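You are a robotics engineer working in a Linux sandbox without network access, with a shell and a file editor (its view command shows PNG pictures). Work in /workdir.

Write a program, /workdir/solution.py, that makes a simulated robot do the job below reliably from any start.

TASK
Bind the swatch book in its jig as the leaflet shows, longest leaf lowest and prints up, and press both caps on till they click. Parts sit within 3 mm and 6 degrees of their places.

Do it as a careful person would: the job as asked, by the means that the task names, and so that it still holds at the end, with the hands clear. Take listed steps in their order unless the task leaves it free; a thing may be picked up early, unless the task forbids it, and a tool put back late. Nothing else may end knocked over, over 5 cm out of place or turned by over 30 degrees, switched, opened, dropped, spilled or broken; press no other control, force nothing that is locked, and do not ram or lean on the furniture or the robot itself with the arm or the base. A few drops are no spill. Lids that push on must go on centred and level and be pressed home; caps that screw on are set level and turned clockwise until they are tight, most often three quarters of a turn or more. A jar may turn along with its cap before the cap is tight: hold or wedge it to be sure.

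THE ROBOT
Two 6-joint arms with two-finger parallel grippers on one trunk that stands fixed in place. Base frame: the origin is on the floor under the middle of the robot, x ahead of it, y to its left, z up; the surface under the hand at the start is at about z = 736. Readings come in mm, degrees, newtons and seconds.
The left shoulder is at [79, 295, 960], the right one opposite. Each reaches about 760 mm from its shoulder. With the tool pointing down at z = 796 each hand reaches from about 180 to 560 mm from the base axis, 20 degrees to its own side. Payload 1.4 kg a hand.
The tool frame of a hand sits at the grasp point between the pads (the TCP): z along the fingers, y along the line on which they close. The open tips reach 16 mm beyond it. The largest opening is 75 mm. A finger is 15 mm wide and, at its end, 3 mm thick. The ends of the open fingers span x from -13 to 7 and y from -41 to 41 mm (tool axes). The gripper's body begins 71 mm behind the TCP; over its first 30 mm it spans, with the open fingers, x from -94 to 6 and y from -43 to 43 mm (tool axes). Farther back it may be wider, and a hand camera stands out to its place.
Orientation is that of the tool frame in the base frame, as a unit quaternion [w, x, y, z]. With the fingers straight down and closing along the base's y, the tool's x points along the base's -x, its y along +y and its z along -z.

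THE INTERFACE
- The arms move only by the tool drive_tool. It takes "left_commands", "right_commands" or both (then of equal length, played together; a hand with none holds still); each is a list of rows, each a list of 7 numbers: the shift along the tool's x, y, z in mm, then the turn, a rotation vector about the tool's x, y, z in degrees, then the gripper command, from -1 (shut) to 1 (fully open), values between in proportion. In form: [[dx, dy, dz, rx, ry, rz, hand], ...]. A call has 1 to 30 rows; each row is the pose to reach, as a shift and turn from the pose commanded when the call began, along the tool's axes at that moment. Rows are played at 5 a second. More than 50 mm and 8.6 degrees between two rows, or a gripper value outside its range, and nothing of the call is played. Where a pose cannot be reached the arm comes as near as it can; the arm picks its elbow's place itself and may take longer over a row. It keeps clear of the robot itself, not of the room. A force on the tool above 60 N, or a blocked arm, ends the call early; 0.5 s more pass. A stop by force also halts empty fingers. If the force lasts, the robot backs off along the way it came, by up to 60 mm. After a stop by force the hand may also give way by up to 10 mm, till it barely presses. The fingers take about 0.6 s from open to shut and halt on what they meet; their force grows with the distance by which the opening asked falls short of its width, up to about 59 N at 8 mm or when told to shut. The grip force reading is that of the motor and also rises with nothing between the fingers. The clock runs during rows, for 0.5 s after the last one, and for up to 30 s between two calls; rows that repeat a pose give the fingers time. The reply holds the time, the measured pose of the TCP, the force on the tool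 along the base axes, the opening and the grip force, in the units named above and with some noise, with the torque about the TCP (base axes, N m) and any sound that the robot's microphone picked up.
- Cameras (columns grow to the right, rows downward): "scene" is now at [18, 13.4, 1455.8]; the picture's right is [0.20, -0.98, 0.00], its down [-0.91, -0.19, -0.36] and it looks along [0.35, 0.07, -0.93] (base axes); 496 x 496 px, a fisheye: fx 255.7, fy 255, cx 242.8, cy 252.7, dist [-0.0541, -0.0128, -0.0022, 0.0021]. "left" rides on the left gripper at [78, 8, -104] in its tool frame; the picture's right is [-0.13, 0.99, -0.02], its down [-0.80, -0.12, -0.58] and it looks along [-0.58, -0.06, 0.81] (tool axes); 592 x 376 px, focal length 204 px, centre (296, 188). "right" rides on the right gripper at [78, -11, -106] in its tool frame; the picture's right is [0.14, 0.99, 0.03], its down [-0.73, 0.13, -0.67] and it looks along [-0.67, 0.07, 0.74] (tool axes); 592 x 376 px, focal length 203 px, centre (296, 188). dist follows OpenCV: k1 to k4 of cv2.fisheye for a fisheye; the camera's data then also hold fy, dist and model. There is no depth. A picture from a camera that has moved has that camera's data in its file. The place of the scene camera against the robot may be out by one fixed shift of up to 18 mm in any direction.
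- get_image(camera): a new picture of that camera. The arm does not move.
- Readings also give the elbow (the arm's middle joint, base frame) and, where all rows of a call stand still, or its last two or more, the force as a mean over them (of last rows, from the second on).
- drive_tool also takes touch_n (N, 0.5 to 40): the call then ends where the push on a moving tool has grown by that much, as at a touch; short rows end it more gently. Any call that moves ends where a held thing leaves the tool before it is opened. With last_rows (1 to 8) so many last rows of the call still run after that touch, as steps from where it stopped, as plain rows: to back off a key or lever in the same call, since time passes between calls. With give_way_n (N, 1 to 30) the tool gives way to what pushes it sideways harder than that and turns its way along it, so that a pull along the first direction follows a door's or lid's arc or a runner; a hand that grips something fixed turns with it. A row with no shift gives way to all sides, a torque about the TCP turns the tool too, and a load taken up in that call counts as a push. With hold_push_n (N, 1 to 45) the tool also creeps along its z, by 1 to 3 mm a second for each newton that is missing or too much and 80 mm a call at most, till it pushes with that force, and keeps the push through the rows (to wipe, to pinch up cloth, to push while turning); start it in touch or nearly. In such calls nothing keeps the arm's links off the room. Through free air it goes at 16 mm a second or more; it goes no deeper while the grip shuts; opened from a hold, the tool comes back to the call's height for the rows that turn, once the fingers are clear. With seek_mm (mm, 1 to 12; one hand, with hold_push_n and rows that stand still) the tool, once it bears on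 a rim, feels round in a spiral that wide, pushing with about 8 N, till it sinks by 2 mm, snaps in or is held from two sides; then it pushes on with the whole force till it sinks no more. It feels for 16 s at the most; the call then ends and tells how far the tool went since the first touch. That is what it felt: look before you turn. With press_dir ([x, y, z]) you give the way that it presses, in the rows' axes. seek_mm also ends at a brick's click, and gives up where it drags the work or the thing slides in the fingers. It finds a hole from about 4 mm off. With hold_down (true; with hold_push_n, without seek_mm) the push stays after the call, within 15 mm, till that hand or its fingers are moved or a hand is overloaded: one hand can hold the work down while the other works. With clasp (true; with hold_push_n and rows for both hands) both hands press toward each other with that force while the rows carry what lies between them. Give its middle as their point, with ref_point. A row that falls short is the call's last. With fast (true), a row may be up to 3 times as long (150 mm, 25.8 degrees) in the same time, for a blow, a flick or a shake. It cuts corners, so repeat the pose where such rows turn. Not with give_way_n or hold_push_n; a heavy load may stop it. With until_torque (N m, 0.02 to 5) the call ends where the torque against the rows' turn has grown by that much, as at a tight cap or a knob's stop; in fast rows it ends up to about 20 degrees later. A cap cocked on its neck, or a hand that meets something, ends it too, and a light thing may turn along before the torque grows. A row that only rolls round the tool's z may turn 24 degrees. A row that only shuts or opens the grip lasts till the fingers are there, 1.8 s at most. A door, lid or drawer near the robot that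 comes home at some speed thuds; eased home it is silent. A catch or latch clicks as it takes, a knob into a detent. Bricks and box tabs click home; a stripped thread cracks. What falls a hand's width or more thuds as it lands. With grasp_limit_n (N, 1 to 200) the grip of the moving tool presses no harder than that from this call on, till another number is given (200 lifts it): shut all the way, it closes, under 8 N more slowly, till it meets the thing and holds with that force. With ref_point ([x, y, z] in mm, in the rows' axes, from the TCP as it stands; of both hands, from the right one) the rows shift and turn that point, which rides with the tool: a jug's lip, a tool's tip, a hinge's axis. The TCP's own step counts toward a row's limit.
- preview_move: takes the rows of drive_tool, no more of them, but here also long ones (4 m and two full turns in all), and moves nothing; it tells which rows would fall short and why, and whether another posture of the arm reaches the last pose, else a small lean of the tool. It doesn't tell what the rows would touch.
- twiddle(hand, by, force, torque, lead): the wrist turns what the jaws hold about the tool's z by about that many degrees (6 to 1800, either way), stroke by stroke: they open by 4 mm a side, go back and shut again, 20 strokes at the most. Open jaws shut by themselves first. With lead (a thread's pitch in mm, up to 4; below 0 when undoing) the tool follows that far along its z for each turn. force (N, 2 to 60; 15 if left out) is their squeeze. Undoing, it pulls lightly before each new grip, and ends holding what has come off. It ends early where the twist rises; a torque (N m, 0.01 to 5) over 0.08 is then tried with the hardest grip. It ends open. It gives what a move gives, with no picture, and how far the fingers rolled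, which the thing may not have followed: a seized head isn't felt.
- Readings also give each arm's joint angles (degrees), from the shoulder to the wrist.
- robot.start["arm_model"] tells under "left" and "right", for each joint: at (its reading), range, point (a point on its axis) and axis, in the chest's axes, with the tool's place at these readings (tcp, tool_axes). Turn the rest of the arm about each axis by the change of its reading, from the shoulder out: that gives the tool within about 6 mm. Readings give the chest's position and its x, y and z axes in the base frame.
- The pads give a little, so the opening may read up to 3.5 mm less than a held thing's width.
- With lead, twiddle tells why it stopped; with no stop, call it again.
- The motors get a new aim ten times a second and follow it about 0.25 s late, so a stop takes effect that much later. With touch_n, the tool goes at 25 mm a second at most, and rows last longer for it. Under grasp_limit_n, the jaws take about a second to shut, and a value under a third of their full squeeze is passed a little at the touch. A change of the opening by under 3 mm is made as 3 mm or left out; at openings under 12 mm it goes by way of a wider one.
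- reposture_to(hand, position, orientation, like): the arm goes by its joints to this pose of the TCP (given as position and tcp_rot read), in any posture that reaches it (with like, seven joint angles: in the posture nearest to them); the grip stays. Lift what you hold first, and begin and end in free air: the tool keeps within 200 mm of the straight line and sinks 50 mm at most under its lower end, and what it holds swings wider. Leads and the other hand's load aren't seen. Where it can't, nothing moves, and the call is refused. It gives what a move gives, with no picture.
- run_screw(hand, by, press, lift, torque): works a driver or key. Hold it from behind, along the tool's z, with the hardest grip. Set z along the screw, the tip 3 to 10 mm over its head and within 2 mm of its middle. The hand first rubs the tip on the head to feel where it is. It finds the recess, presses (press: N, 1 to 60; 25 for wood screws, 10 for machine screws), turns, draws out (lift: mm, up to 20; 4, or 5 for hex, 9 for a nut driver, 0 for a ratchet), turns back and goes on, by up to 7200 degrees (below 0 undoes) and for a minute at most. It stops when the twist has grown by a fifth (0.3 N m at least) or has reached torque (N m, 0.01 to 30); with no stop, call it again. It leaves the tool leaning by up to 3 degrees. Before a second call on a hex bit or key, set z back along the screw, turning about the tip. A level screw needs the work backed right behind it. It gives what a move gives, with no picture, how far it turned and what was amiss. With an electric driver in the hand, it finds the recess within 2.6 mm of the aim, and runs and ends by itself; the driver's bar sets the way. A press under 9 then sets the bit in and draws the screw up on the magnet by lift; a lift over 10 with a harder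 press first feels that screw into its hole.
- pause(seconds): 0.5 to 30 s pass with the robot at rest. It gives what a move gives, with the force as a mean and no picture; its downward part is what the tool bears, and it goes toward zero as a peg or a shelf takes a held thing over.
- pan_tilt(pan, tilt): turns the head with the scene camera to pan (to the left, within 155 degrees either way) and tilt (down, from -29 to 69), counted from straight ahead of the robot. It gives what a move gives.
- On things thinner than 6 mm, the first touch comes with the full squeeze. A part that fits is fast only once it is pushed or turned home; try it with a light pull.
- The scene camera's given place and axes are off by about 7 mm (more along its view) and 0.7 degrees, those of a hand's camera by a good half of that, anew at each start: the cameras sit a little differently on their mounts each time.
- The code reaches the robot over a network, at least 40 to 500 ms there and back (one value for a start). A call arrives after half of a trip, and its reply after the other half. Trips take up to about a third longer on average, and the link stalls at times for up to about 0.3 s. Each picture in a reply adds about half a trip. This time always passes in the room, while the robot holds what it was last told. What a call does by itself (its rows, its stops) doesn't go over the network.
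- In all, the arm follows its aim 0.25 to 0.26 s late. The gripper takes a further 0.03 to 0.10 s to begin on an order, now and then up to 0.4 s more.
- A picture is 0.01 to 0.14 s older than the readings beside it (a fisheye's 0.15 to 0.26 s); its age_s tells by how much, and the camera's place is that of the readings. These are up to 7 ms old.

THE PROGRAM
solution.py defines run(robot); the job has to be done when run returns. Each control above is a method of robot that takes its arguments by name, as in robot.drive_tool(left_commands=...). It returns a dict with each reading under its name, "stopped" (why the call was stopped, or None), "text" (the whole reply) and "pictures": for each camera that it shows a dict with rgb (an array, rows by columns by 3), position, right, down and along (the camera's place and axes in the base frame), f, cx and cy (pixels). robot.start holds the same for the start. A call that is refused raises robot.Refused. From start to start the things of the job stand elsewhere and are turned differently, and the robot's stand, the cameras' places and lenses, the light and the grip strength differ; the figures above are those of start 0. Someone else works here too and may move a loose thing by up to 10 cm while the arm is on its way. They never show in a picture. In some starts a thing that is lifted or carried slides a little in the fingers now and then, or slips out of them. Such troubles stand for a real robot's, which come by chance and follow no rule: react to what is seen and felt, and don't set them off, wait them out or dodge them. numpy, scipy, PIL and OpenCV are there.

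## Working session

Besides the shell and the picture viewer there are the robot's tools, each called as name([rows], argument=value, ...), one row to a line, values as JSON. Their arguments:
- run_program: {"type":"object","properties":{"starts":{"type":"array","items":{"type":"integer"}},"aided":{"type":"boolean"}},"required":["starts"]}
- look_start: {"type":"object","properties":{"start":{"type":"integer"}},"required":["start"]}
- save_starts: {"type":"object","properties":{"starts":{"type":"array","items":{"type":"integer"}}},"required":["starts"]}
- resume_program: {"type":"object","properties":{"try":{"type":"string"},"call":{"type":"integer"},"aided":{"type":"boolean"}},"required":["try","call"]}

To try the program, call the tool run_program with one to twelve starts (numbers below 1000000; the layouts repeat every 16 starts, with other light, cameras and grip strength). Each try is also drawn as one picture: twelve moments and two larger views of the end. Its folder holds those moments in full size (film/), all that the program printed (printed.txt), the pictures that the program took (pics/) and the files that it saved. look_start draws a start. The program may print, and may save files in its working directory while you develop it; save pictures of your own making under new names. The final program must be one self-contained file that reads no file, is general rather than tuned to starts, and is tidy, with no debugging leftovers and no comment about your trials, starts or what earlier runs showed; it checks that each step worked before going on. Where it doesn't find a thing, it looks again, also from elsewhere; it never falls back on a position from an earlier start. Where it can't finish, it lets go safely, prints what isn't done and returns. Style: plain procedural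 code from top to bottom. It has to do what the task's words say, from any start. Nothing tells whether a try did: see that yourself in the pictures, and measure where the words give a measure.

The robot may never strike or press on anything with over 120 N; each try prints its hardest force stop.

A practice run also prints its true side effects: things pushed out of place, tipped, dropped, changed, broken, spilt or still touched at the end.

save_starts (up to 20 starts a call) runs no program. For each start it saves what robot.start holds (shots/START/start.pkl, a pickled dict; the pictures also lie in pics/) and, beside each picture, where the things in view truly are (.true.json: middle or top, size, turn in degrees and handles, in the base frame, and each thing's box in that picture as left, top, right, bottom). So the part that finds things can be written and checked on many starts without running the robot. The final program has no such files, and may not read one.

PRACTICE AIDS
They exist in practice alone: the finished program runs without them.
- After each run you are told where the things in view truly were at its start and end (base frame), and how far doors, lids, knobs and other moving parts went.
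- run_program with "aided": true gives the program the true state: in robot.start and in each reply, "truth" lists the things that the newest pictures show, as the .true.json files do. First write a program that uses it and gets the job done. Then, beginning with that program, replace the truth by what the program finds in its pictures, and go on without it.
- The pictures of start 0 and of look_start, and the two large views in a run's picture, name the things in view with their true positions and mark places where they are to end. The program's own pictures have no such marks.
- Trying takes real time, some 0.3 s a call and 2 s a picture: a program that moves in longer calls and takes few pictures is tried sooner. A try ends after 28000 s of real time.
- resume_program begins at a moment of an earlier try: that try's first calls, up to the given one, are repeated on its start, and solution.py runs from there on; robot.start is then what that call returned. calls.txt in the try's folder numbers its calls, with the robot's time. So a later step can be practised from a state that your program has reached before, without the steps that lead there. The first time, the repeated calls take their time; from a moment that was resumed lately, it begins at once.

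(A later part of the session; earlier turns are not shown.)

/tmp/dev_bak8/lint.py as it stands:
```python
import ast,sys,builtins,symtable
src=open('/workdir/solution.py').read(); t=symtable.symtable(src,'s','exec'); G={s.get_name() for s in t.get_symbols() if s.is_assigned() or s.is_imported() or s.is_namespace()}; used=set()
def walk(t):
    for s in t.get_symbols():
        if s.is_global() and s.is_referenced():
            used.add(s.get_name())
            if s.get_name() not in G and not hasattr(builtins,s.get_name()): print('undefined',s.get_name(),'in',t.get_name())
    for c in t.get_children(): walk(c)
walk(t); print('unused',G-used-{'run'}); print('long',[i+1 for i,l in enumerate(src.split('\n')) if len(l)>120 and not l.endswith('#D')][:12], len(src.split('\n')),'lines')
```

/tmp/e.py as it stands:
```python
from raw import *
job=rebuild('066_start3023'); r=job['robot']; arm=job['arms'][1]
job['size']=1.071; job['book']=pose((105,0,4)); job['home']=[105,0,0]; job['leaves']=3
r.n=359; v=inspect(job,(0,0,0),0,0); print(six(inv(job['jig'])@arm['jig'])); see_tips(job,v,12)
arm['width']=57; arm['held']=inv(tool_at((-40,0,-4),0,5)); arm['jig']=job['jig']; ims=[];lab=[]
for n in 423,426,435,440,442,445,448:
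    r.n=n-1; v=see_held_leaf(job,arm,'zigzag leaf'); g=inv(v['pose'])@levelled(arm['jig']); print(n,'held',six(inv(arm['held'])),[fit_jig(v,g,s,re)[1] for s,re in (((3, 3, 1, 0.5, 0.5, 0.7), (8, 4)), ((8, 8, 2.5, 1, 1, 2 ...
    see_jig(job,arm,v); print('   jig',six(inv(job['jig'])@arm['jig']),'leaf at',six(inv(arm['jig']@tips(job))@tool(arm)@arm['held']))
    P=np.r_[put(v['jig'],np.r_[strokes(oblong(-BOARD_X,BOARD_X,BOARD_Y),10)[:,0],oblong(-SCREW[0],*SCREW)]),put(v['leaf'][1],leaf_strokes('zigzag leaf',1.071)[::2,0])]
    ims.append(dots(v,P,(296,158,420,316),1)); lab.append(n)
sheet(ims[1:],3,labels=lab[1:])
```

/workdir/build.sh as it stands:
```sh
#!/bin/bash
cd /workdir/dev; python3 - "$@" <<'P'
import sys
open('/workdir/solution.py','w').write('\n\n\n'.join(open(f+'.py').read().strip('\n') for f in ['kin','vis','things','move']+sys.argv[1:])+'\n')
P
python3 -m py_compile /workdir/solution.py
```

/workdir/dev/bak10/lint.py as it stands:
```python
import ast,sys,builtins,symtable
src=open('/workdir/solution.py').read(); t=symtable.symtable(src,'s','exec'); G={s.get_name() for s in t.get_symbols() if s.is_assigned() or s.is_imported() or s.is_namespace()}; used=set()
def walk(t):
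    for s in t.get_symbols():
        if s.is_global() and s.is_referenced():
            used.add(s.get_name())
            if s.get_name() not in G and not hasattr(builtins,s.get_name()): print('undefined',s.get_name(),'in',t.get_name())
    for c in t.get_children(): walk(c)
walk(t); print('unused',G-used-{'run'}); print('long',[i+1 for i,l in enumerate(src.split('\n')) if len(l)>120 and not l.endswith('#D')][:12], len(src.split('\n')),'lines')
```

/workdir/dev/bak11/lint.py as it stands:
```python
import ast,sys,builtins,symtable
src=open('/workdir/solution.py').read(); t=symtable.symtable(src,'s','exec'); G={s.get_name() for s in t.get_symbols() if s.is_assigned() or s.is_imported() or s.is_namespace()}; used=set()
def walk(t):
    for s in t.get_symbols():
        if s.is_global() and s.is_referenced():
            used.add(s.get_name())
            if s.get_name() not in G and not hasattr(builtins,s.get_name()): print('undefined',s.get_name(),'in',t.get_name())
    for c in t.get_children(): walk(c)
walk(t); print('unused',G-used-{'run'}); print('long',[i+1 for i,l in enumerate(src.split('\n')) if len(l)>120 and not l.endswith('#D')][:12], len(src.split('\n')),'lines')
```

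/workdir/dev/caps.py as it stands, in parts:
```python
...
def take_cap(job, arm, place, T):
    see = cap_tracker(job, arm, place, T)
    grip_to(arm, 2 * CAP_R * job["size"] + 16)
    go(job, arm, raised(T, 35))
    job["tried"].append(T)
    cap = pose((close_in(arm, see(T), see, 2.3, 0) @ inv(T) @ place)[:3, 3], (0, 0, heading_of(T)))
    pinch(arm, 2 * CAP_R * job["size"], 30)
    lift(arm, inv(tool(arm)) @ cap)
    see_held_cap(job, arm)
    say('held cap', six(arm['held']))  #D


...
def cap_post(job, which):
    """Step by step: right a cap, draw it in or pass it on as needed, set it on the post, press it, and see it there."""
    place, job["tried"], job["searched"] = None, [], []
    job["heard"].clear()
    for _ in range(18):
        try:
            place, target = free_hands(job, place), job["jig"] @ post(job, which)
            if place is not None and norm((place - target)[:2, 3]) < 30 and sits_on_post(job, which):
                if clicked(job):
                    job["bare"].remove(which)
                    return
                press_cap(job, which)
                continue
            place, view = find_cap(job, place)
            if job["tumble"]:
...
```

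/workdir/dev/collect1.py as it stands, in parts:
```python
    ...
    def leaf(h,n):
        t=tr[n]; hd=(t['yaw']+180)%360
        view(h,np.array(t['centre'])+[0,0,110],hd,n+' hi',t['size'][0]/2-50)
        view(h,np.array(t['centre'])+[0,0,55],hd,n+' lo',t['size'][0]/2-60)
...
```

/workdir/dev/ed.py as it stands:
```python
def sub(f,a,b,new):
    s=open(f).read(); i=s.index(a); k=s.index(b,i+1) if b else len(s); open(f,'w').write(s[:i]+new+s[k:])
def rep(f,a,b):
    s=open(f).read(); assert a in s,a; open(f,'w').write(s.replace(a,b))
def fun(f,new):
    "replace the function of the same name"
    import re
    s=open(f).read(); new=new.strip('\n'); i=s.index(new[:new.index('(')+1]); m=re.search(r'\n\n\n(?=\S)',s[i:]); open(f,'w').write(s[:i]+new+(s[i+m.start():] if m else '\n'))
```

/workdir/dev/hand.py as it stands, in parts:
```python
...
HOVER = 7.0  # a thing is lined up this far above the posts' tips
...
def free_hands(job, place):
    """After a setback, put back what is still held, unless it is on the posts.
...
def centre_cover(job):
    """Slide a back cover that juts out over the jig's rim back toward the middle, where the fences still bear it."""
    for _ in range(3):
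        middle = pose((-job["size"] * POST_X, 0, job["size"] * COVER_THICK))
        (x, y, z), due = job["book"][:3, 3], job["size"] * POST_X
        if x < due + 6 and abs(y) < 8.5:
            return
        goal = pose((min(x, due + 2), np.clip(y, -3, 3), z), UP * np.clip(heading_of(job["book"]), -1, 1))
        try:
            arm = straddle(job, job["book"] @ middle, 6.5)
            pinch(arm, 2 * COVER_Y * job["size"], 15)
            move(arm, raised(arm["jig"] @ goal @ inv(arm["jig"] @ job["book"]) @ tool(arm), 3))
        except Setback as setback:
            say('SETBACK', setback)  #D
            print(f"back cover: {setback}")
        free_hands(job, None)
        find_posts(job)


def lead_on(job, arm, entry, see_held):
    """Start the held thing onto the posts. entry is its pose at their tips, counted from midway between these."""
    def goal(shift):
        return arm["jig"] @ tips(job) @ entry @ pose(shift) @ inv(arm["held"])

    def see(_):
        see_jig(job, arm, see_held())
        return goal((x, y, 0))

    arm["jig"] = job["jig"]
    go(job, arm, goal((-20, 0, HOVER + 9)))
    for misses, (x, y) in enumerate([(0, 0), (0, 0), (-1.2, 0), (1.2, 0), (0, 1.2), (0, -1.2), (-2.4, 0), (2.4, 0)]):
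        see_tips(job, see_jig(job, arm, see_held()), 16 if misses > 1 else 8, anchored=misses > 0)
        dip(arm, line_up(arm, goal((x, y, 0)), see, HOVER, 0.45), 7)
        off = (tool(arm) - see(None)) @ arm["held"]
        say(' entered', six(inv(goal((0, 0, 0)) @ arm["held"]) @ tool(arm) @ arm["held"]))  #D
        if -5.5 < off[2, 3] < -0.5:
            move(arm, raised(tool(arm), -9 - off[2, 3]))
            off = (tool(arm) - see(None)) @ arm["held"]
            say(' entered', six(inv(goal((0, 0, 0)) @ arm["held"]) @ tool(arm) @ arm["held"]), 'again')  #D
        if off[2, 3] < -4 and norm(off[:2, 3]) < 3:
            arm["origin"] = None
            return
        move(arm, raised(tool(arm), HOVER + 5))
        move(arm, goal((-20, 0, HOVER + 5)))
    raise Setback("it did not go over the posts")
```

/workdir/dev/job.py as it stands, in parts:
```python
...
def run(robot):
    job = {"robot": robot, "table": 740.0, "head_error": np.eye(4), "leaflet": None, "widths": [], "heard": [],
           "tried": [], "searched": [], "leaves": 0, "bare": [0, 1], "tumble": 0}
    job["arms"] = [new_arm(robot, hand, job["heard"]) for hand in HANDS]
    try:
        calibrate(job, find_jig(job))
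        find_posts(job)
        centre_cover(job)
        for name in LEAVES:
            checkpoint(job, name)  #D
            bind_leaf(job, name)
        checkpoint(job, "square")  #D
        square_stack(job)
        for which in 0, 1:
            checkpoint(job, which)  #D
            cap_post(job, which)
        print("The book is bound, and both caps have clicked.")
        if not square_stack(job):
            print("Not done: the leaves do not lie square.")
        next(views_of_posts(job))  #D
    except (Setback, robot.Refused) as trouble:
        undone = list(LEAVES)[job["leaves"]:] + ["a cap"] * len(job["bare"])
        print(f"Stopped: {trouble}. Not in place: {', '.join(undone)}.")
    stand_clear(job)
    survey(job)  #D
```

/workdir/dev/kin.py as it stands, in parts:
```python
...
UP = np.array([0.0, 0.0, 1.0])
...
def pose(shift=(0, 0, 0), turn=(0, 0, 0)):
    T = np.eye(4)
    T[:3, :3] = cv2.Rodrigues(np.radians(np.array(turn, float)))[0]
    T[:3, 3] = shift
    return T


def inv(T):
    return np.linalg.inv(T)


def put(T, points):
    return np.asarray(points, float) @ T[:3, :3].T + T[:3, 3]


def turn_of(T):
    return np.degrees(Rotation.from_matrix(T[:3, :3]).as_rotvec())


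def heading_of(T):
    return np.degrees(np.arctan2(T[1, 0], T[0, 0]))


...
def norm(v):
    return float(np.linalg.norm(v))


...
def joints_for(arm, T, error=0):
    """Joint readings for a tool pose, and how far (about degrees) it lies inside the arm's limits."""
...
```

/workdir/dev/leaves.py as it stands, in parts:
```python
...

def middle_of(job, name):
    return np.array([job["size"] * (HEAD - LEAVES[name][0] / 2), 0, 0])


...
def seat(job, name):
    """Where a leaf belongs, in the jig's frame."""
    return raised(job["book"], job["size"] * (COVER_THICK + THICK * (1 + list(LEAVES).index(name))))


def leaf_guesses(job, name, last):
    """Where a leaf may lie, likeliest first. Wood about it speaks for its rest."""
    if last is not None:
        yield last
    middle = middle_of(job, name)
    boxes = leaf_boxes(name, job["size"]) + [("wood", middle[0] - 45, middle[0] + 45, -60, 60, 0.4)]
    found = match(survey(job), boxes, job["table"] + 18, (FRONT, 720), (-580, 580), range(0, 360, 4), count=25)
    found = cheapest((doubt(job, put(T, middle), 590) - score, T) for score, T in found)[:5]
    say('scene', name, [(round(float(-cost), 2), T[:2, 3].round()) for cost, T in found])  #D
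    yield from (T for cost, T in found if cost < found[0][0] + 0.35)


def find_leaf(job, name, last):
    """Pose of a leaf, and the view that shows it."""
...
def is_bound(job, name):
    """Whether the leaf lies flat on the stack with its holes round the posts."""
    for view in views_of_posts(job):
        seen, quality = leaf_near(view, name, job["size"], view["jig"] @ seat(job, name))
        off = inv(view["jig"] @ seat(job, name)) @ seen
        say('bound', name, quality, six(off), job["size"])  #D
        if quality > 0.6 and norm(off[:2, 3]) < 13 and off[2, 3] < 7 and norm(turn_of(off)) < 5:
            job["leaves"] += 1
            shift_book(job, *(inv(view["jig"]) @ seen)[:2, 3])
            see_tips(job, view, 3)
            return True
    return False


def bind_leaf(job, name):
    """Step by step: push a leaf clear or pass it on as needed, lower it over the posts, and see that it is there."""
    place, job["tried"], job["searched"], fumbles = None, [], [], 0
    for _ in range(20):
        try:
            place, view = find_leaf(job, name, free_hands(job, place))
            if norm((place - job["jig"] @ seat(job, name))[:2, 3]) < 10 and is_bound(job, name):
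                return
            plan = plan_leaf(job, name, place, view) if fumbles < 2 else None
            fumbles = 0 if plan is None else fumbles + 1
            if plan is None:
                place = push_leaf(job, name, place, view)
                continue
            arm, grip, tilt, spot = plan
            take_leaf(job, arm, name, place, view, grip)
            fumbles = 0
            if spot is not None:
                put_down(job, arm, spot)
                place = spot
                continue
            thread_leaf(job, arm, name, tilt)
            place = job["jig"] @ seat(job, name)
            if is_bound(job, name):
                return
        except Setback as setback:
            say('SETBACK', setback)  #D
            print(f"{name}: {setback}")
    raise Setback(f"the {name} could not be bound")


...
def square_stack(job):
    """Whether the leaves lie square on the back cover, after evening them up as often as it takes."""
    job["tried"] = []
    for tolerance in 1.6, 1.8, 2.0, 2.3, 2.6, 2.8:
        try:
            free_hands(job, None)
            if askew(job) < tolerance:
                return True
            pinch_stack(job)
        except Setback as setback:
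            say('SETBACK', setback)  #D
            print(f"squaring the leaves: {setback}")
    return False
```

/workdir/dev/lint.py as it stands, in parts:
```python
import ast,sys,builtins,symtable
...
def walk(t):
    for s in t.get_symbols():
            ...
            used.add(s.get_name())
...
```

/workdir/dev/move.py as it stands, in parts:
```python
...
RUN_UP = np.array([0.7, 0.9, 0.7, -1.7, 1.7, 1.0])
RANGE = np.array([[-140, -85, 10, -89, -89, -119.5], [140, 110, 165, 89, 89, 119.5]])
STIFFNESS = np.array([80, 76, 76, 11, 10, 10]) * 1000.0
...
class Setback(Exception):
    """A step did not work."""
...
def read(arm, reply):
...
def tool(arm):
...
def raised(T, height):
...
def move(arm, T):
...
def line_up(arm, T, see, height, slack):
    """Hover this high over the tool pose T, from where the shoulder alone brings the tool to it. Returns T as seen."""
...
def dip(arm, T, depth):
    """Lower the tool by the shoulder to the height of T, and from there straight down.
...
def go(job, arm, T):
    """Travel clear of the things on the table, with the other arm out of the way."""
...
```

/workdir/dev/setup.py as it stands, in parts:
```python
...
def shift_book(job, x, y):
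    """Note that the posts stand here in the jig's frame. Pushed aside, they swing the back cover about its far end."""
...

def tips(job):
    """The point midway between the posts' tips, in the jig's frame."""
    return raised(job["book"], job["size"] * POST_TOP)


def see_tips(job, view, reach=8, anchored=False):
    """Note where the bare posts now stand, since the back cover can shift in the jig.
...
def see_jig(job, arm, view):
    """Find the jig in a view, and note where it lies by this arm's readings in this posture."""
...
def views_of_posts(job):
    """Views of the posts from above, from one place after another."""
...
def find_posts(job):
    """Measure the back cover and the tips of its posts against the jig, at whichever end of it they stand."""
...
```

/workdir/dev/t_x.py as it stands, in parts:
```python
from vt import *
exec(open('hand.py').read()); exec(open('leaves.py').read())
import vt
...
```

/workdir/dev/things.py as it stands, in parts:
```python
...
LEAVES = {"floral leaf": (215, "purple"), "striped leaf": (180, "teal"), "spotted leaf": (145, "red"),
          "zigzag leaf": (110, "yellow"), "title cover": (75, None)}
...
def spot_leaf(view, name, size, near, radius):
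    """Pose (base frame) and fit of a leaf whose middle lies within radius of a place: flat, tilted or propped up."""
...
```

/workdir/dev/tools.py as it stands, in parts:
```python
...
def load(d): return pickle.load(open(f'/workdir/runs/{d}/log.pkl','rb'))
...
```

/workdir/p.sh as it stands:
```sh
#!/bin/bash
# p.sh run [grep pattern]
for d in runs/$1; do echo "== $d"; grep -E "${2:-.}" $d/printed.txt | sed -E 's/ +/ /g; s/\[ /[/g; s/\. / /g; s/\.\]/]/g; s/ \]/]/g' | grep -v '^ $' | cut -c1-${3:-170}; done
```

```bash
cd /workdir/dev && sed -i "s/for _f in 'setup',/for _f in 'vis','things','move','setup',/" raw.py && PYTHONPATH=$PYTHONPATH:. python3 /tmp/e.py
```

```text
jig view right 0.8064516129032258
jig view right 0.9425287356321839
jig view right 0.6929133858267716
jig view right 0.9578947368421052
mount [-2.18  2.85  3.76]
jig view left 0.9090909090909091
jig view left 0.85
jig view left 0.9857142857142858
jig view left 0.8962264150943396
mount [-5.43 -1.12 -3.42]
calib [ -0.56  -1.     0.07  -0.54  -1.14   2.    -0.53   0.23  -1.04   2.43   0.97   1.44   2.78 -11.02 -14.27  -0.02] 1.1383431389422214
[-1.1  0.4 -1.7 -0.3 -0.4 -0.5]
 tips [106.   6.] 0.7654424097824145 True
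423 held [ -41.6    0.2   15.1 -179.7    0.3   -8.4] [np.float64(0.9305555555555556), np.float64(0.9444444444444444)]
   jig [-0.3  2.3 -4.7 -1.1 -0.1 -0.2] leaf at [-21.   -3.5  25.9  -1.3  -4.4  -0.4]
426 held [ -41.7    0.1   14.7 -179.6    0.3   -8.9] [np.float64(0.9636363636363636), np.float64(0.9814814814814815)]
   jig [ 0.7  2.5 -5.3 -0.2 -0.7 -0.1] leaf at [-1.3 -2.3 12.2 -4.1 -4.1 -1. ]
435 held [ -41.9    0.    14.1 -179.4    0.3   -9.7] [np.float64(0.9772727272727273), np.float64(0.9772727272727273)]
   jig [ 0.2  1.7 -3.7 -0.3 -0.6 -0.2] leaf at [ 1.6 -2.3 12.6 -4.5 -4.8 -0.5]
440 held [ -42.1    0.    13.6 -179.2    0.2  -10.5] [np.float64(0.9574468085106383), np.float64(0.9574468085106383)]
   jig [-0.1  1.8 -3.1 -0.3 -0.4 -0.3] leaf at [ 0.8 -2.8 12.1 -4.7 -4.1 -0.5]
442 held [ -42.5   -0.1   12.4 -179.2   -0.3  -12.4] [np.float64(0.9666666666666667), np.float64(0.9672131147540983)]
   jig [ 0.1  2.6 -4.8 -0.2 -0.5 -0.2] leaf at [-1.4  2.  -4.7 -3.4 -2.4 -0.9]
445 held [ -42.4   -0.1   12.4 -179.1   -0.1  -14.3] [np.float64(0.9672131147540983), np.float64(0.9836065573770492)]
   jig [-2.6  0.9 -1.9 -0.8 -0.3 -0.5] leaf at [-19.3   6.6   7.9  -1.1  -0.5  -0.4]
448 held [ -42.6   -0.    12.5 -179.2   -0.1  -15. ] [np.float64(0.9811320754716981), np.float64(1.0)]
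   jig [ 0.3  2.2 -4.  -0.3 -0.1 -0.2] leaf at [-2.4 -6.5 14.2 -4.  -0.7 -1.2]
```

```bash
cd /workdir/dev && sed -i 's/tool_at((-40,0,-4),0,5)/tool_at((-40,0,-4),0,16)/; s/for n in 423,426/for n in 420,420,420,423,426/; s/    see_jig(job,arm,v); print/    if n==420: continue\n    see_jig(job,arm,v); n in (423,445) and see_tips(job,v,8,n==445); print/' /tmp/e.py && PYTHONPATH=$PYTHONPATH:. python3 /tmp/e.py | tail -18 | cut -c1-130; cd ..; python3 - <<'P'
import glob,re,collections
C=collections.Counter(); lat=[]
for f in sorted(glob.glob('runs/0[56]*/printed.txt')):
    n=0; seq=[]
    for l in open(f):
        if ' entered' in l:
            v=[float(x) for x in re.search(r'\[(.*)\]',l)[1].split()]
            if 'again' not in l: n+=1
            seq.append(v[:3])
        elif n and re.search(r' down|on post|SETBACK|bound',l):
            C[n]+=1; lat.append((round((seq[-1][0]**2+seq[-1][1]**2)**.5,1),seq[-1][2]))
            if n>1: print(f.split('/')[1],l.split()[:3],seq)
            n=0; seq=[]
print(C, sorted(lat)[-12:])
P
```

```text
420 held [ -43.5    0.4    9.1 -178.3    0.6  -24.2] [np.float64(0.7115384615384616), np.float64(0.7115384615384616)]
420 held [ -43.5    0.4    9.3 -178.3    0.5  -23.8] [np.float64(0.7115384615384616), np.float64(0.7115384615384616)]
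423 held [ -43.3    0.2   12.  -178.5    0.5  -21.8] [np.float64(0.9857142857142858), np.float64(0.9857142857142858)]
 tips [105.62   5.39] 0.7635112145191474 True
   jig [-0.3  2.2 -4.7 -1.2 -0.1 -0.2] leaf at [-20.9  -3.   22.8  -1.3   4.1  -0.2]
426 held [ -43.3    0.1   10.1 -178.6    0.1  -21.5] [np.float64(0.9622641509433962), np.float64(0.9807692307692307)]
   jig [ 0.7  2.4 -5.3 -0.2 -0.6 -0.1] leaf at [-1.1 -1.8 10.8 -3.9  3.9 -1.2]
435 held [ -43.2   -0.    10.8 -178.6   -0.1  -20.5] [np.float64(0.9565217391304348), np.float64(0.9565217391304348)]
   jig [ 0.2  1.7 -3.7 -0.3 -0.6 -0.2] leaf at [ 1.9 -1.9 10.8 -4.2  2.1 -0.8]
440 held [ -43.4   -0.1    9.6 -178.6   -0.3  -20.9] [np.float64(0.9574468085106383), np.float64(0.9583333333333334)]
   jig [-0.1  1.8 -3.2 -0.3 -0.4 -0.3] leaf at [ 1.1 -2.3 11.2 -4.4  2.4 -0.9]
442 held [-43.2   0.4  10.5 178.9  -0.7  20. ] [np.float64(0.9508196721311475), np.float64(0.9672131147540983)]
   jig [ 0.1  2.6 -4.8 -0.2 -0.5 -0.2] leaf at [-1.2  2.5 -6.4 -3.1  2.5 -0.3]
445 held [ -43.2    0.1   10.1 -178.8    0.   -20.5] [np.float64(0.9833333333333333), np.float64(0.9833333333333333)]
 tips [110.99   6.54] 0.009063091196469086 True
   jig [-2.6  0.9 -2.  -0.8 -0.3 -0.5] leaf at [-18.9   7.1   7.3  -0.8   3.5  -0.1]
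448 held [ -43.2    0.2   10.2 -178.8    0.1  -20.7] [np.float64(0.9807692307692307), np.float64(1.0)]
   jig [ 0.3  2.2 -4.  -0.3 -0.1 -0.2] leaf at [-2.  -6.  13.7 -3.9  2.9 -1. ]
052_start2018 ['#710', 'down', '0.0628'] [[0.4, -0.3, -2.5], [0.1, -0.5, -3.1], [0.1, 0.2, -2.9], [-0.1, 0.2, -11.5]]
053_start2025 ['#514', 'down', '-3.34'] [[0.3, -0.3, -3.8], [0.3, -0.2, -3.8], [-0.3, -0.2, -7.0]]
053_start2027 ['#432', 'down', '-2.67'] [[-1.1, -1.3, 0.5], [-0.1, -0.5, -2.9], [-0.5, -0.0, -10.6]]
053_start2029 ['#471', 'down', '8.09'] [[0.4, -1.0, 1.0], [-0.2, 1.0, -1.6], [0.3, 2.5, -9.0]]
053_start2029 ['#788', 'down', '5.04'] [[0.5, -1.1, 1.8], [0.1, -0.8, 2.2], [-1.7, -0.8, 1.3], [2.0, 2.5, -6.5]]
053_start2029 ['#919', 'down', '2.9'] [[-0.3, -1.0, 2.5], [-0.0, -1.0, 1.8], [-0.6, 2.3, -5.3]]
053_start2029 ['#1120', 'down', '0.811'] [[-0.7, -0.9, 1.9], [-0.2, -1.8, 2.4], [-1.6, -1.4, 2.2], [1.1, 1.8, -6.0]]
054_start2031 ['#976', 'SETBACK', 'stopped'] [[-8.5, -4.1, -8.8], [-8.1, -3.8, -5.5], [-4.7, -4.5, -7.4]]
054_start2034 ['#115', 'down', '17.6'] [[2.2, 2.9, -5.4], [2.4, 2.8, -5.3], [0.8, 1.7, -5.0], [1.0, 1.7, -5.1]]
054_start2035 ['#1268', 'on', 'post'] [[-7.8, -6.0, -8.7], [-10.2, -6.7, -8.6], [1.6, -2.7, -0.6], [2.3, -1.1, -6.6], [3.0, -2.0, -5.4], [4.8, -1.6, -7.1], [0.6, -0.0, -6.2]]
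054_start2036 ['#605', 'on', 'post'] [[0.8, 0.8, -3.1], [1.4, -0.6, -3.8], [1.1, 1.0, -3.0], [2.4, -0.7, -3.8], [-1.1, 0.2, -3.5], [0.1, -1.2, -4.4]]
054_start2039 ['#293', 'down', '-0.204'] [[-0.0, 0.1, -0.2], [0.3, 0.8, -5.0], [0.4, 1.0, -8.1]]
054_start2043 ['#295', 'down', '-0.675'] [[0.1, 0.1, -2.8], [0.3, 0.4, -2.8], [0.1, 0.5, -3.4], [0.1, 0.5, -3.4], [-1.3, 0.1, -5.4]]
063_start2031 ['#715', 'on', 'post'] [[-0.3, -1.6, 0.0], [-0.3, -1.6, 0.2], [-1.7, 0.3, -1.9], [-1.4, 1.0, -6.9]]
063_start3009 ['#474', 'on', 'post'] [[1.2, 1.1, -0.1], [0.2, -0.3, -6.3]]
063_start3009 ['#563', 'on', 'post'] [[0.8, 0.9, 0.1], [-0.3, -0.8, -6.3]]
063_start3015 ['#305', 'down', '-0.795'] [[0.6, -0.3, -3.0], [0.7, -0.3, -3.0], [-0.0, -0.1, -6.0]]
063_start3016 ['#264', 'down', '-0.557'] [[-2.2, -1.6, 0.4], [1.1, 0.9, -9.1]]
065_start2024 ['#365', 'on', 'post'] [[0.1, 0.7, -2.9], [-0.3, 1.0, -4.3], [-0.7, 1.4, -5.3], [-0.2, 0.7, -6.9]]
Counter({1: 231, 2: 12, 3: 4, 4: 2, 5: 1}) [(2.0, -5.1), (2.1, -8.7), (2.1, -6.0), (2.2, -9.8), (2.3, -10.2), (2.3, -8.7), (2.4, -5.3), (2.5, -9.0), (2.5, -8.2), (2.6, -7.1), (3.2, -6.5), (6.5, -7.4)]
```

```bash
cd /workdir/dev && grep -h -m1 ' cover \[' ../runs/05[2-4]*/printed.txt ../runs/063*/printed.txt | tr -d '[]' | awk '{printf "%.0f/%.0f ", $3-96*$9, $4}'; echo; cat > /tmp/e.py <<'P'
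from ed import *
fun('hand.py','''
def lead_on(job, arm, entry, see_held):
    """Start the held thing onto the posts. entry is its pose at their tips, counted from midway between these."""
    def goal(shift):
        return arm["jig"] @ tips(job) @ entry @ pose(shift) @ inv(arm["held"])

    def see(_):
        see_jig(job, arm, see_held())
        return goal((x, y, 0))

    arm["jig"] = job["jig"]
    go(job, arm, goal((-20, 0, HOVER + 9)))
    for misses, (x, y) in enumerate([(0, 0), (0, 0), (-1.2, 0), (1.2, 0), (0, 1.2), (0, -1.2), (-2.4, 0), (2.4, 0)]):
        seen = see_tips(job, see_jig(job, arm, see_held()), 16 if misses > 1 else 8, anchored=misses > 0)
        if misses > 2 and not seen:
            break
        job["jostled"] = True
        dip(arm, line_up(arm, goal((x, y, 0)), see, HOVER, 0.45), 7)
        off = (tool(arm) - see(None)) @ arm["held"]
        say(' entered', six(inv(goal((0, 0, 0)) @ arm["held"]) @ tool(arm) @ arm["held"]))  #D
        if -5.5 < off[2, 3] < -0.5:
            move(arm, raised(tool(arm), -9 - off[2, 3]))
            off = (tool(arm) - see(None)) @ arm["held"]
            say(' entered', six(inv(goal((0, 0, 0)) @ arm["held"]) @ tool(arm) @ arm["held"]), 'again')  #D
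        if off[2, 3] < -4 and norm(off[:2, 3]) < 1 - off[2, 3] / 2:
            arm["origin"], job["jostled"] = None, False
            return
        move(arm, raised(tool(arm), 25))
        move(arm, goal((-20, 0, HOVER + 9)))
    raise Setback("it did not go over the posts")
''')
rep('hand.py','''if x < due + 6 and abs(y) < 8.5:''','''if -14 < x - due < 6 and abs(y) < 8.5:''')
rep('hand.py','''goal = pose((min(x, due + 2), np.clip(y, -3, 3), z), UP''','''goal = pose((due + np.clip(x - due, -2, 2), np.clip(y, -3, 3), z), UP''')
rep('hand.py','''        free_hands(job, None)
        find_posts(job)
''','''        free_hands(job, None)
        find_book(job)


def regroup(job, place):
    """Like free_hands, and then see to the book if a failed try may have shifted it."""
    place = free_hands(job, place)
    if job["jostled"]:
        job["jostled"] = False
        find_book(job)
        centre_cover(job)
    return place
''')
s=open('leaves.py').read(); i=s.index('def middle_of'); k=s.index('def leaf_guesses'); moved=s[i:k]; open('leaves.py','w').write(s[:i]+s[k:])
rep('setup.py','def tips(job):',moved+'def tips(job):')
open('setup.py','a').write('''

def find_book(job):
    """Measure anew where the book lies, by its uppermost leaf. That has 2 degrees of play on the posts."""
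    if not job["leaves"]:
        find_posts(job)
        return
    name = list(LEAVES)[job["leaves"] - 1]
    for view in views_of_posts(job):
        jig = view["pose"] @ view["jig"]
        place, quality = spot_leaf(view, name, job["size"], put(jig @ seat(job, name), middle_of(job, name)), 45)
        place, off = inv(jig) @ place, inv(jig @ seat(job, name)) @ place
        say('book', quality, six(off))  #D
        if quality > 0.65 and abs(off[2, 3]) < 8 and norm(turn_of(off)) < 20:
            shift_book(job, *place[:2, 3])
            job["home"] = [*place[:2, 3], heading_of(place) + np.clip(heading_of(inv(place) @ job["book"]), -2, 2)]
            shift_book(job, *place[:2, 3])
            see_tips(job, view, 3)
            return
''')
rep('leaves.py','find_leaf(job, name, free_hands(job, place))','find_leaf(job, name, regroup(job, place))')
rep('leaves.py','and off[2, 3] < 7 and','and abs(off[2, 3]) < 7 and')
rep('caps.py','place, target = free_hands(job, place),','place, target = regroup(job, place),')
rep('job.py','"bare": [0, 1], "tumble": 0}','"bare": [0, 1], "tumble": 0, "jostled": False}')
P
PYTHONPATH=$PYTHONPATH:. python3 /tmp/e.py; cd ..; grep -h ' bound ' runs/05[2-9]*/printed.txt runs/06*/printed.txt | sed 's/.*\[//; s/\].*//' | awk '{print $3}' | sort -n | head -8 | tr '\n' ' '; echo; grep -n -B3 reposture runs/066_start3017/calls.txt | cut -d- -f2- | tr '\n' ' ' | cut -c1-1500
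```

```text
1/-0 1/-0 0/-0 -4/-0 1/-0 2/-0 -1/-0 0/-0 2/-0 2/-0 1/-0 1/-0 1/-0 -9/-8 1/-0 2/-0 1/-0 -1/0 9/14 1/-0 0/-0 1/-0 -2/-0 2/-0 4/-0 -9/-8 9/14 -1/-0 1/-0 1/-0 1/-0 -3/-0 3/-0 1/-0 2/-0 4/-0 
-3.1 -2.3 -2.3 -2. -2. -1.8 -1.8 -1.8 
13 39.6 s get_image 14 46.6 s drive_tool 15 51.0 s drive_tool 16:16 51.9 s reposture_to - 24 79.3 s drive_tool 25 79.5 s get_image 26 84.9 s drive_tool 27:27 85.8 s reposture_to - 713 970.8 s preview_move 714 971.1 s preview_move 715 974.2 s drive_tool 716:716 975.2 s reposture_to - 963 1229.6 s drive_tool 964 1230.8 s drive_tool 965 1232.9 s drive_tool 966:966 1233.9 s reposture_to - 974 1252.1 s drive_tool 975 1253.7 s drive_tool 976 1256.1 s drive_tool 977:977 1257.0 s reposture_to - 1024 1359.0 s drive_tool 1025 1365.8 s drive_tool 1026 1369.5 s drive_tool 1027:1027 1370.5 s reposture_to 
```

```bash
cd /workdir && sed -n 600,720p runs/066_start3017/calls.txt | awk '{printf "%s:%s%s ", $1, substr($4,1,1), ($4=="drive_tool"? "("$2")":"")}'; ls runs/066_start3017/pics | grep png | sort -n | awk -F_ '$1>560 && $1<760' | sed 's/.png//; s/_right/r/; s/_left/l/; s/_scene/S/' | tr '\n' ' '; echo;  sed -n 940,1030p runs/066_start3017/calls.txt | awk '{printf "%s:%s%s ", $1, substr($4,1,1), ($4=="drive_tool"? "("$2")":"")}'
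```

```text
600:p 601:p 602:p 603:p 604:p 605:p 606:p 607:p 608:p 609:p 610:p 611:p 612:p 613:p 614:p 615:p 616:p 617:p 618:p 619:p 620:p 621:p 622:p 623:p 624:p 625:p 626:p 627:p 628:p 629:p 630:p 631:p 632:p 633:p 634:p 635:p 636:p 637:p 638:p 639:p 640:p 641:p 642:p 643:p 644:p 645:p 646:p 647:p 648:p 649:p 650:p 651:p 652:p 653:p 654:p 655:p 656:p 657:p 658:p 659:p 660:p 661:p 662:p 663:p 664:p 665:p 666:p 667:p 668:p 669:p 670:p 671:p 672:p 673:p 674:p 675:p 676:p 677:p 678:p 679:p 680:p 681:p 682:p 683:p 684:p 685:p 686:p 687:p 688:p 689:p 690:p 691:p 692:p 693:p 694:p 695:p 696:p 697:p 698:p 699:p 700:p 701:p 702:p 703:p 704:p 705:p 706:d(947.9) 707:d(954.8) 708:d(958.5) 709:d(959.5) 710:d(966.3) 711:d(970.3) 712:p 713:p 714:p 715:d(974.2) 716:r 717:d(982.0) 718:d(988.8) 719:d(990.3) 720:d(991.3) 561l 564l 569l 571l 574l 578l 585r 589S 595r 
940:d(1174.7) 941:d(1176.4) 942:d(1178.2) 943:d(1180.0) 944:d(1181.7) 945:d(1183.5) 946:d(1185.2) 947:d(1187.0) 948:d(1189.6) 949:d(1190.9) 950:d(1193.7) 951:d(1198.0) 952:g 953:d(1205.2) 954:d(1212.0) 955:d(1213.0) 956:g 957:d(1217.6) 958:g 959:d(1222.1) 960:d(1225.2) 961:d(1226.9) 962:d(1228.4) 963:d(1229.6) 964:d(1230.8) 965:d(1232.9) 966:r 967:d(1238.1) 968:g 969:d(1242.0) 970:d(1247.0) 971:d(1248.7) 972:d(1249.8) 973:d(1251.0) 974:d(1252.1) 975:d(1253.7) 976:d(1256.1) 977:r 978:d(1261.2) 979:g 980:d(1265.8) 981:d(1272.6) 982:d(1273.9) 983:g 984:d(1276.3) 985:d(1278.5) 986:g 987:d(1280.5) 988:d(1283.2) 989:g 990:d(1286.0) 991:d(1288.6) 992:g 993:d(1295.7) 994:d(1302.5) 995:d(1303.5) 996:g 997:d(1306.5) 998:g 999:d(1309.2) 1000:d(1313.6) 1001:g 1002:d(1316.0) 1003:d(1318.2) 1004:g 1005:d(1320.2) 1006:d(1321.7) 1007:d(1323.3) 1008:d(1324.8) 1009:g 1010:d(1326.8) 1011:d(1328.4) 1012:d(1330.0) 1013:d(1331.6) 1014:d(1333.1) 1015:d(1334.7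) 1016:g 1017:d(1336.7) 1018:d(1339.9) 1019:g 1020:d(1341.7) 1021:d(1344.5) 1022:d(1351.3) 1023:d(1358.0) 1024:d(1359.0) 1025:d(1365.8) 1026:d(1369.5) 1027:r 1028:g 1029:d(1375.7) 1030:d(1380.0) 
```

```bash
cd /workdir && python3 dev/pics.py 066_start3017 900 1005 1; ls runs/066_start3017/pics | grep png | sort -n | awk -F_ '$1>760' | sed 's/.png//; s/_right/r/; s/_left/l/; s/_scene/S/' | tr '\n' ' '; echo; grep -c . runs/066_start3017/calls.txt; awk '$4=="get_image" && $1>720 {printf "%s ",$1}' runs/066_start3017/calls.txt; tail -3 runs/066_start3017/calls.txt
```

```text
[933, 936, 938, 941, 944, 947, 950, 953, 956, 960, 964, 967]
774r 933l 936l 938l 941l 944l 947l 950l 953l 956l 960l 964l 967l 970l 972l 975l 978l 981l 985l 988l 992l 1006l 1010S 1012r 1022r 1033r 1037r 1041r 1044r 1047r 1051r 1053r 1056r 1059r 1064r 1071r 1074r 1084l 1087l 1090l 1105l 1113r 
1059
723 881 884 886 889 892 895 898 901 904 908 911 914 917 919 922 925 928 932 935 938 952 956 958 968 979 983 986 989 992 996 998 1001 1004 1009 1016 1019 1028 1031 1034 1049 1056 1057 1448.0 s drive_tool
1058 1453.8 s drive_tool
1059 1454.8 s drive_tool
```

```bash
cd /workdir && ./build.sh setup hand leaves caps job dbg && python3 dev/lint.py; python3 dev/pics.py 066_start3017 1010 1047 1; for n in 1012 1022 1033 1037; do cat runs/066_start3017/pics/${n}_right.json | cut -c1-150; echo; done
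```

```text
unused set()
long [2034, 2038, 2040, 2044, 2049, 2055, 2057, 2060, 2068] 2071 lines
[1010, 1012, 1022, 1033, 1037, 1041, 1044, 1047]
{"position": [305.1, -365.1, 946.9], "right": [0.1131, 0.9924, 0.0495], "down": [0.8943, -0.1234, 0.43], "along": [0.4329, -0.0044, -0.9014], "f": 237

{"position": [317.1, -361.2, 937.6], "right": [0.1256, 0.9911, 0.0432], "down": [0.8891, -0.1318, 0.4384], "along": [0.4401, -0.0166, -0.8978], "f": 2

{"position": [314.3, -360.5, 938.0], "right": [0.1288, 0.9908, 0.0427], "down": [0.8914, -0.1346, 0.4329], "along": [0.4347, -0.0178, -0.9005], "f": 2

{"position": [364.7, -375.1, 929.1], "right": [0.1125, 0.9901, 0.0838], "down": [0.9934, -0.114, 0.0131], "along": [0.0225, 0.0818, -0.9964], "f": 237
```

run_program(starts=[3017,3023], aided=true)

```text
start 3017: the program ran to its end; ended at 1228 s after 947 calls; force stops 0; side effects: none; picture: runs/068_start3017/film.png
truly, at the start (base frame, mm): floral swatch leaf middle [360.0, 281.0, 754.0], turned -57.0 degrees; striped swatch leaf middle [311.0, -235.0, 751.0], turned 85.0 degrees; spotted swatch leaf middle [430.0, 328.0, 754.0], turned -57.0 degrees; zigzag swatch leaf middle [290.0, 235.0, 754.0], turned -57.0 degrees; title cover middle [400.0, -227.0, 751.0], turned 83.0 degrees; post cap middle [373.0, -375.0, 738.0], turned -60.0 degrees; post cap middle [324.0, -109.0, 738.0], turned 158.0 degrees; short leaf rest middle [360.0, -219.0, 740.0], turned -103.0 degrees; back cover middle [402.0, 30.0, 754.0], turned -85.0 degrees; long leaf rest middle [360.0, 281.0, 741.0], turned -57.0 degrees; leaflet middle [694.0, 113.0, 855.0], turned -76.0 degrees
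truly, at the end (base frame, mm): floral swatch leaf middle [401.0, 32.0, 744.0], turned -85.0 degrees; striped swatch leaf middle [400.0, 50.0, 748.0], turned -85.0 degrees; spotted swatch leaf middle [398.0, 67.0, 752.0], turned -85.0 degrees; zigzag swatch leaf middle [398.0, 85.0, 756.0], turned -85.0 degrees; title cover middle [395.0, 102.0, 760.0], turned -86.0 degrees; post cap middle [373.0, -375.0, 738.0], turned -60.0 degrees; post cap middle [380.0, 125.0, 770.0], turned -72.0 degrees; short leaf rest middle [362.0, -226.0, 740.0], turned -102.0 degrees; long leaf rest middle [360.0, 281.0, 741.0], turned -57.0 degrees; back cover middle [402.0, 30.0, 754.0], turned -85.0 degrees

start 3023: the program ran to its end; ended at 1500 s after 713 calls; force stops 0; side effects: none; picture: runs/068_start3023/film.png
truly, at the start (base frame, mm): floral swatch leaf middle [529.0, 156.0, 757.0], turned -70.0 degrees; striped swatch leaf middle [421.0, -377.0, 757.0], turned 73.0 degrees; spotted swatch leaf middle [613.0, 187.0, 757.0], turned -70.0 degrees; zigzag swatch leaf middle [444.0, 126.0, 757.0], turned -70.0 degrees; title cover middle [510.0, -408.0, 757.0], turned -108.0 degrees; post cap middle [598.0, -326.0, 741.0], turned -83.0 degrees; post cap middle [389.0, -105.0, 741.0], turned -170.0 degrees; back cover middle [531.0, -108.0, 762.0], turned -93.0 degrees; short leaf rest middle [465.0, -391.0, 744.0], turned -107.0 degrees; long leaf rest middle [529.0, 156.0, 744.0], turned -70.0 degrees
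truly, at the end (base frame, mm): floral swatch leaf middle [540.0, -113.0, 751.0], turned -94.0 degrees; striped swatch leaf middle [542.0, -95.0, 755.0], turned -94.0 degrees; spotted swatch leaf middle [543.0, -76.0, 760.0], turned -94.0 degrees; zigzag swatch leaf middle [545.0, -57.0, 764.0], turned -93.0 degrees; title cover middle [545.0, -39.0, 768.0], turned -93.0 degrees; short leaf rest middle [463.0, -390.0, 744.0], turned -107.0 degrees
```

```bash
cd /workdir && ./p.sh '068_start3017' . 420 | sed -n '/CHECKPOINT 1/,$p' | grep -v -E '^cap:|SETBACK' | head -14;  ./p.sh '068_start3017' . 260 | tail -8; ./p.sh '068_start3023' '^[a-zA-Z]|REPLY'
```

```text
#902 CHECKPOINT 1
#907 scene caps [(0.97, array([370., -372])), (0.66, array([390., 134])), (0.45, array([386., -48])), (0.44, array([426., -46]))]
#909 found cap 1 [379.8 -367 734 -0.1 0.1 1.7] 0 -1.39
#909 plan right [387.6 -368.3 753.6 -13.1 -149.5 -3.5] [406.3 122.4 795.1 -88.2 -125.9 -23.6] True
#911 REPLY ['right hand out of reach, approached as far as the arm can: row 12 (row 12: joint 4 at its end (1 is at the shoulder); short by 4.0 mm and 0.0 degrees)']
#912 REPLY ['right hand out of reach, approached as far as the arm can: row 1 (row 1: joint 4 at its end (1 is at the shoulder); short by 9.0 mm and 1.0 degrees)']
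#913 REPLY ['right hand out of reach, approached as far as the arm can: row 2 (row 2: joint 4 at its end (1 is at the shoulder); short by 8.0 mm and 0.0 degrees)']
#914 REPLY ['right hand out of reach, approached as far as the arm can: row 2 (row 2: joint 4 at its end (1 is at the shoulder); short by 9.0 mm and 0.0 degrees)']
#915 REPLY ['right hand out of reach, approached as far as the arm can: row 2 (row 2: joint 4 at its end (1 is at the shoulder); short by 7.0 mm and 0.0 degrees)']
#919 found cap 1 [379.6 -368.4 733.7 -0.2 0.2 -6.3] 0 -1.69
#919 plan right [387.4 -369.8 753.3 -13.1 -149.5 -3.5] [406.3 122.4 795.1 -88.2 -125.9 -23.6] True
#921 REPLY ['right hand out of reach, approached as far as the arm can: row 17 (row 17: joint 4 at its end (1 is at the shoulder); short by 4.0 mm and 0.0 degrees)']
#922 REPLY ['right hand out of reach, approached as far as the arm can: row 2 (row 2: joint 4 at its end (1 is at the shoulder); short by 9.0 mm and 0.0 degrees)']
#923 REPLY ['right hand out of reach, approached as far as the arm can: row 2 (row 2: joint 4 at its end (1 is at the shoulder); short by 7.0 mm and 0.0 degrees)']
 follow(arm, lines(way_out(arm, tool(arm), height + 40, True)), 3)
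 ~~~~~~^^^^^^^^^^^^^^^^^^^^^^^^^^^^^^^^^^^^^^^^^^^^^^^^^^^^^^^^^^^
 File "solution.py", line 739, in follow
 play(arm, aims, hold)
 ~~~~^^^^^^^^^^^^^^^^^
 File "solution.py", line 726, in play
 raise Setback(reply["stopped"] or "the arm fell short")
<run_path>.Setback: the arm fell short
== runs/068_start3023
#541 REPLY ['heard: snap']
#695 REPLY ['heard: snap']
The book is bound, and both caps have clicked.
```

```bash
cd /workdir && grep 'REPLY.*out of reach' runs/05[0-9]*/printed.txt runs/06[0-5]*/printed.txt | sed -E 's/runs.//; s/.printed.txt//; s/REPLY .*can: row [0-9]+//' | cut -c1-190; cd dev; cat > /tmp/e.py <<'P'
from raw import *
s=pickle.load(open('/workdir/shots/3023/start.pkl','rb')); print(s['arm_model']['right']['range'])
D=pickle.load(open('/workdir/runs/068_start3017/log.pkl','rb')); a=D['job']['arms'][1]; print(a['joints'],a['aim'],a['posture'],a['error'])
T=pose((387.6,-368.3,753.6),(-13.1,-149.5,-3.5))
for h in 0,25,35,67: print(h,joints_for(a,raised(T,h),a['error']))
P
PYTHONPATH=$PYTHONPATH:. python3 /tmp/e.py
```

```text
052_start2018:#1578  (row 7: the arm would meet the robot's body; short by 7.0 mm and 0.0 degrees)"]
053_start2016:#70  (row 1: the arm can't take that pose from this posture; short by 0.0 mm and 3.0 degrees)"]
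053_start2021:#1139  (row 6: the arm would meet the robot's body; short by 10.0 mm and 0.0 degrees)"]
053_start2021:#1226  (row 10: the arm would meet the robot's body; short by 5.0 mm and 0.0 degrees)"]
053_start2021:#1267  (row 9: the arm would meet the robot's body; short by 6.0 mm and 0.0 degrees)"]
053_start2024:#690  (row 3: joint 6 at its end (1 is at the shoulder); short by 10.0 mm and 1.0 degrees)']
053_start2025:#996  (row 16: the arm would meet the robot's body; short by 6.0 mm and 1.0 degrees)"]
053_start2025:#1052  (row 28: the arm would meet the robot's body; short by 5.0 mm and 1.0 degrees)"]
054_start2031:#677  (row 1: the arm can't take that pose from this posture; short by 0.0 mm and 3.0 degrees)"]
054_start2034:#390  (row 6: the arm would meet the robot's body; short by 10.0 mm and 0.0 degrees)"]
060_start2024:#180  (row 6: joint 6 at its end (1 is at the shoulder); short by 9.0 mm and 1.0 degrees)']
063_start3008:#62  (row 1: the arm can't take that pose from this posture; short by 0.0 mm and 4.0 degrees)"]
[[-148.0, 173.0], [-88.0, 118.0], [0.0, 0.0], [2.0, 175.0], [-88.0, 88.0], [2.0, 178.0], [-118.0, 118.0]]
[-12.63  52.22  64.65  87.14   1.11   1.3 ] [-12.63  52.22  64.65  87.14   1.11   1.3 ] [-12.6, 52.2, 0.0, 64.6, 87.1, 91.1, 1.3] [ 1.41 -0.71  0.85 -2.07 -0.26 -2.74]
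0 (array([-12.73,  70.18,  60.01,  81.74,   0.92,   1.62]), np.float64(6.258054146395793))
25 (array([-12.73,  67.04,  60.24,  84.65,   0.92,   1.62]), np.float64(3.3474332052383886))
35 (array([-12.73,  65.88,  60.12,  85.92,   0.92,   1.62]), np.float64(2.0778537808429007))
67 (array([-12.73,  62.59,  58.96,  90.38,   0.92,   1.62]), np.float64(-2.379081375867173))
```

```bash
cd /workdir && ./p.sh '063_start3008' . 200 | sed -n '/CHECKPOINT floral/,/CHECKPOINT striped/p' | head -16; sed -n 56,66p runs/063_start3008/calls.txt | tr '\n' ' '; ./p.sh '054_start2031' '^#6[5-8][0-9] ' 150; cd dev; cat > /tmp/e.py <<'P'
from raw import *
for run,lo,hi in ('063_start3008',45,75),('054_start2031',668,690):
    D=pickle.load(open(f'/workdir/runs/{run}/log.pkl','rb'))
    for e in D['log']:
        if lo<e['n']<hi and 'joints' in e: print(e['n'],e['joints'])
    for t in D['taps']:
        if lo<t[0]<hi: print(t[0],t[4],t[5])
P
PYTHONPATH=$PYTHONPATH:. python3 /tmp/e.py
```

```text
#34 CHECKPOINT floral leaf
#38 scene floral leaf [(1.29, array([329., 430])), (1.04, array([413., 203])), (0.92, array([315., 452])), (0.81, array([423., 178])), (0.78, array([305., 477]))]
#44 found floral leaf 0.99 [323.3 434.5 762.4 0.4 -1.2 110.1]
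#50 take left [-42.7 0 10.5 179.3 0 15.7] 0.987 [322.1 434.9 761.2 0.8 -0.8 110.6]
#53 hover [-0.1 7.1 -9.6 -1.9 -0.3 -0.5] taps 0 elbow 125
#55 high 3.37 [0 2.5 -3.4 -1 -0.4 -0.2] 7.44 0.5
#58 hover [-0.2 7.5 -11.5 -2.5 -0.5 -0.7] taps 0 elbow 125
#60 high 3.34 [-0.4 2.1 -3.5 -0.9 -0.1 -0.3] 7.44 2
#61 width 57.4 58.3
#62 REPLY ["left hand out of reach, approached as far as the arm can: row 1 (row 1: the arm can't take that pose from this posture; short by 0.0 mm and 4.0 degrees)"]
#62 SETBACK the arm fell short
floral leaf: the arm fell short
#69 found floral leaf 0.98 [328.4 439.1 762.4 1.5 0.1 110.1]
#72 take left [-52.7 0 10.6 179.3 0 15.7] 0.964 [329.6 437.5 761.4 0.8 -0.7 110.2]
#76 hover [-1.5 6.3 -12.1 -2.4 -0.4 -0.2] taps 1 elbow 122
#78 high 1.11 [-0.7 0.5 -1.3 -0.8 0.4 0] 2.44 0.5
56 143.3 s drive_tool 57 145.4 s drive_tool 58 145.8 s get_image 59 148.8 s drive_tool 60 149.0 s get_image 61 152.0 s drive_tool 62 154.1 s drive_tool 63 154.3 s preview_move 64 154.6 s preview_move 65 154.9 s preview_move 66 158.2 s drive_tool == runs/054_start2031
#654 hover [-0.2 6.3 -11.8 -0.9 0.3 0.3] taps 3 elbow 58
#657 hover [2.3 6.8 -12.8 -1 1.1 0.3] taps 2 elbow 58
#659 hover [2.2 6.8 -12.9 -1.1 1 0.4] taps 1 elbow 58
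#666 hover [-1.8 4.3 -7.2 -0.5 0.2 0.2] taps 4 elbow 58
#667 hover [1.2 4.6 -8.4 -0.5 1.1 0.2] taps 0 elbow 58
#669 touch [-0.1 2.4 -1.7 -0.1 1 0.1] [0.6, 0.3, 3.5] right [550.7 -13.6 804.6 113.9 125 16.5]
#670 press 8 [1.9, 1.0, 6.2]
#671 press 14 [5.1, 1.6, 13.7]
#672 press 20 [-0.8, 0.3, 18.4]
#673 press 26 [-2.1, -1.2, 25.0]
#674 press 32 [0.6, -0.5, 28.5]
#675 press 38 [8.2, 5.5, 36.0]
#676 REPLY ['heard: snap', 'stopped in row 5 (right hand): the arm was blocked (hand on something outside); the commanded pose is now the measured one
#676 SETBACK stopped in row 5 (right hand): the arm was blocked (hand on something outside); the commanded pose is now the measured one
#677 REPLY ["right hand out of reach, approached as far as the arm can: row 1 (row 1: the arm can't take that pose from this posture; short by 0.0 mm 
#677 SETBACK the arm fell short
#678 REGAIN right True [-0.5 -0.53 -7.42 6.03 -0.92 0.88]
#680 on post 0 [1.8 1 1.3 -0.2 -0.1 0]
#682 on post 0 [0.4 0.7 -0.1 -0 0 0]
#684 on post 0 [-2.6 0.1 0.2 -0.1 -0.1 0]
#688 found cap 1 [504.2 -11.9 772.6 -0.4 -0.3 3.6] 0 34
50 [  4.33  21.05 122.72  37.36 -10.18  74.31]
53 [  4.43  26.69 125.38  26.78 -10.15  73.84]
55 [  4.46  27.98 125.51  26.61 -10.08  73.96]
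58 [  4.36  26.42 125.23  27.09 -10.21  73.73]
60 [  4.4   28.09 125.42  26.78 -10.17  73.82]
69 [  3.9   15.45 116.63  51.07 -13.89  73.72]
72 [  3.4   23.61 119.19  40.    -9.79  73.21]
669 [ 28.03  58.47  58.39  46.62   3.63 109.91]
680 [ 19.74  54.95  58.2   57.33 -14.69 113.5 ]
682 [ 18.82  55.87  60.23  54.98 -14.74 112.68]
684 [ 20.61  57.15  52.74  61.5  -14.51 114.84]
688 [29.74 56.24 47.11 52.67 -1.33 -2.28]
```

```bash
cd /workdir/dev && cat > /tmp/e.py <<'P'
from ed import *
rep('move.py','[[-140, -85, 10, -89, -89, -119.5], [140, 110, 165, 89, 89, 119.5]]','[[-140, -85, 10, -87.5, -87.5, -117.5], [140, 110, 165, 87.5, 87.5, 117.5]]')
rep('caps.py','''    go(job, arm, raised(T, 35))
    job["tried"].append(T)
''','''    job["tried"].append(T)
    go(job, arm, raised(T, 35))
''')
P
PYTHONPATH=$PYTHONPATH:. python3 /tmp/e.py; cat > drag1.py <<'P'
_lead_on=lead_on; DRAGGED=[]
def lead_on(job,arm,entry,see_held):
    key=(job['leaves'],len(job['bare']))
    if key in ((3,2),(5,1)) and key not in DRAGGED:
        DRAGGED.append(key); origin=arm['origin']; _lead_on(job,arm,entry,see_held); arm['origin']=origin
        d=job['jig'][:3,:3]@((-22,5,0) if key[0]==3 else (-22,-6,0)); move(arm,pose(d)@tool(arm)); move(arm,raised(tool(arm),30)); say('DRAGGED')
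    _lead_on(job,arm,entry,see_held)
P
cd ..; ./resume.sh 068_start3023 zigzag; ./build.sh setup hand leaves caps job_resume dbg drag1
```

```text
['314']
```

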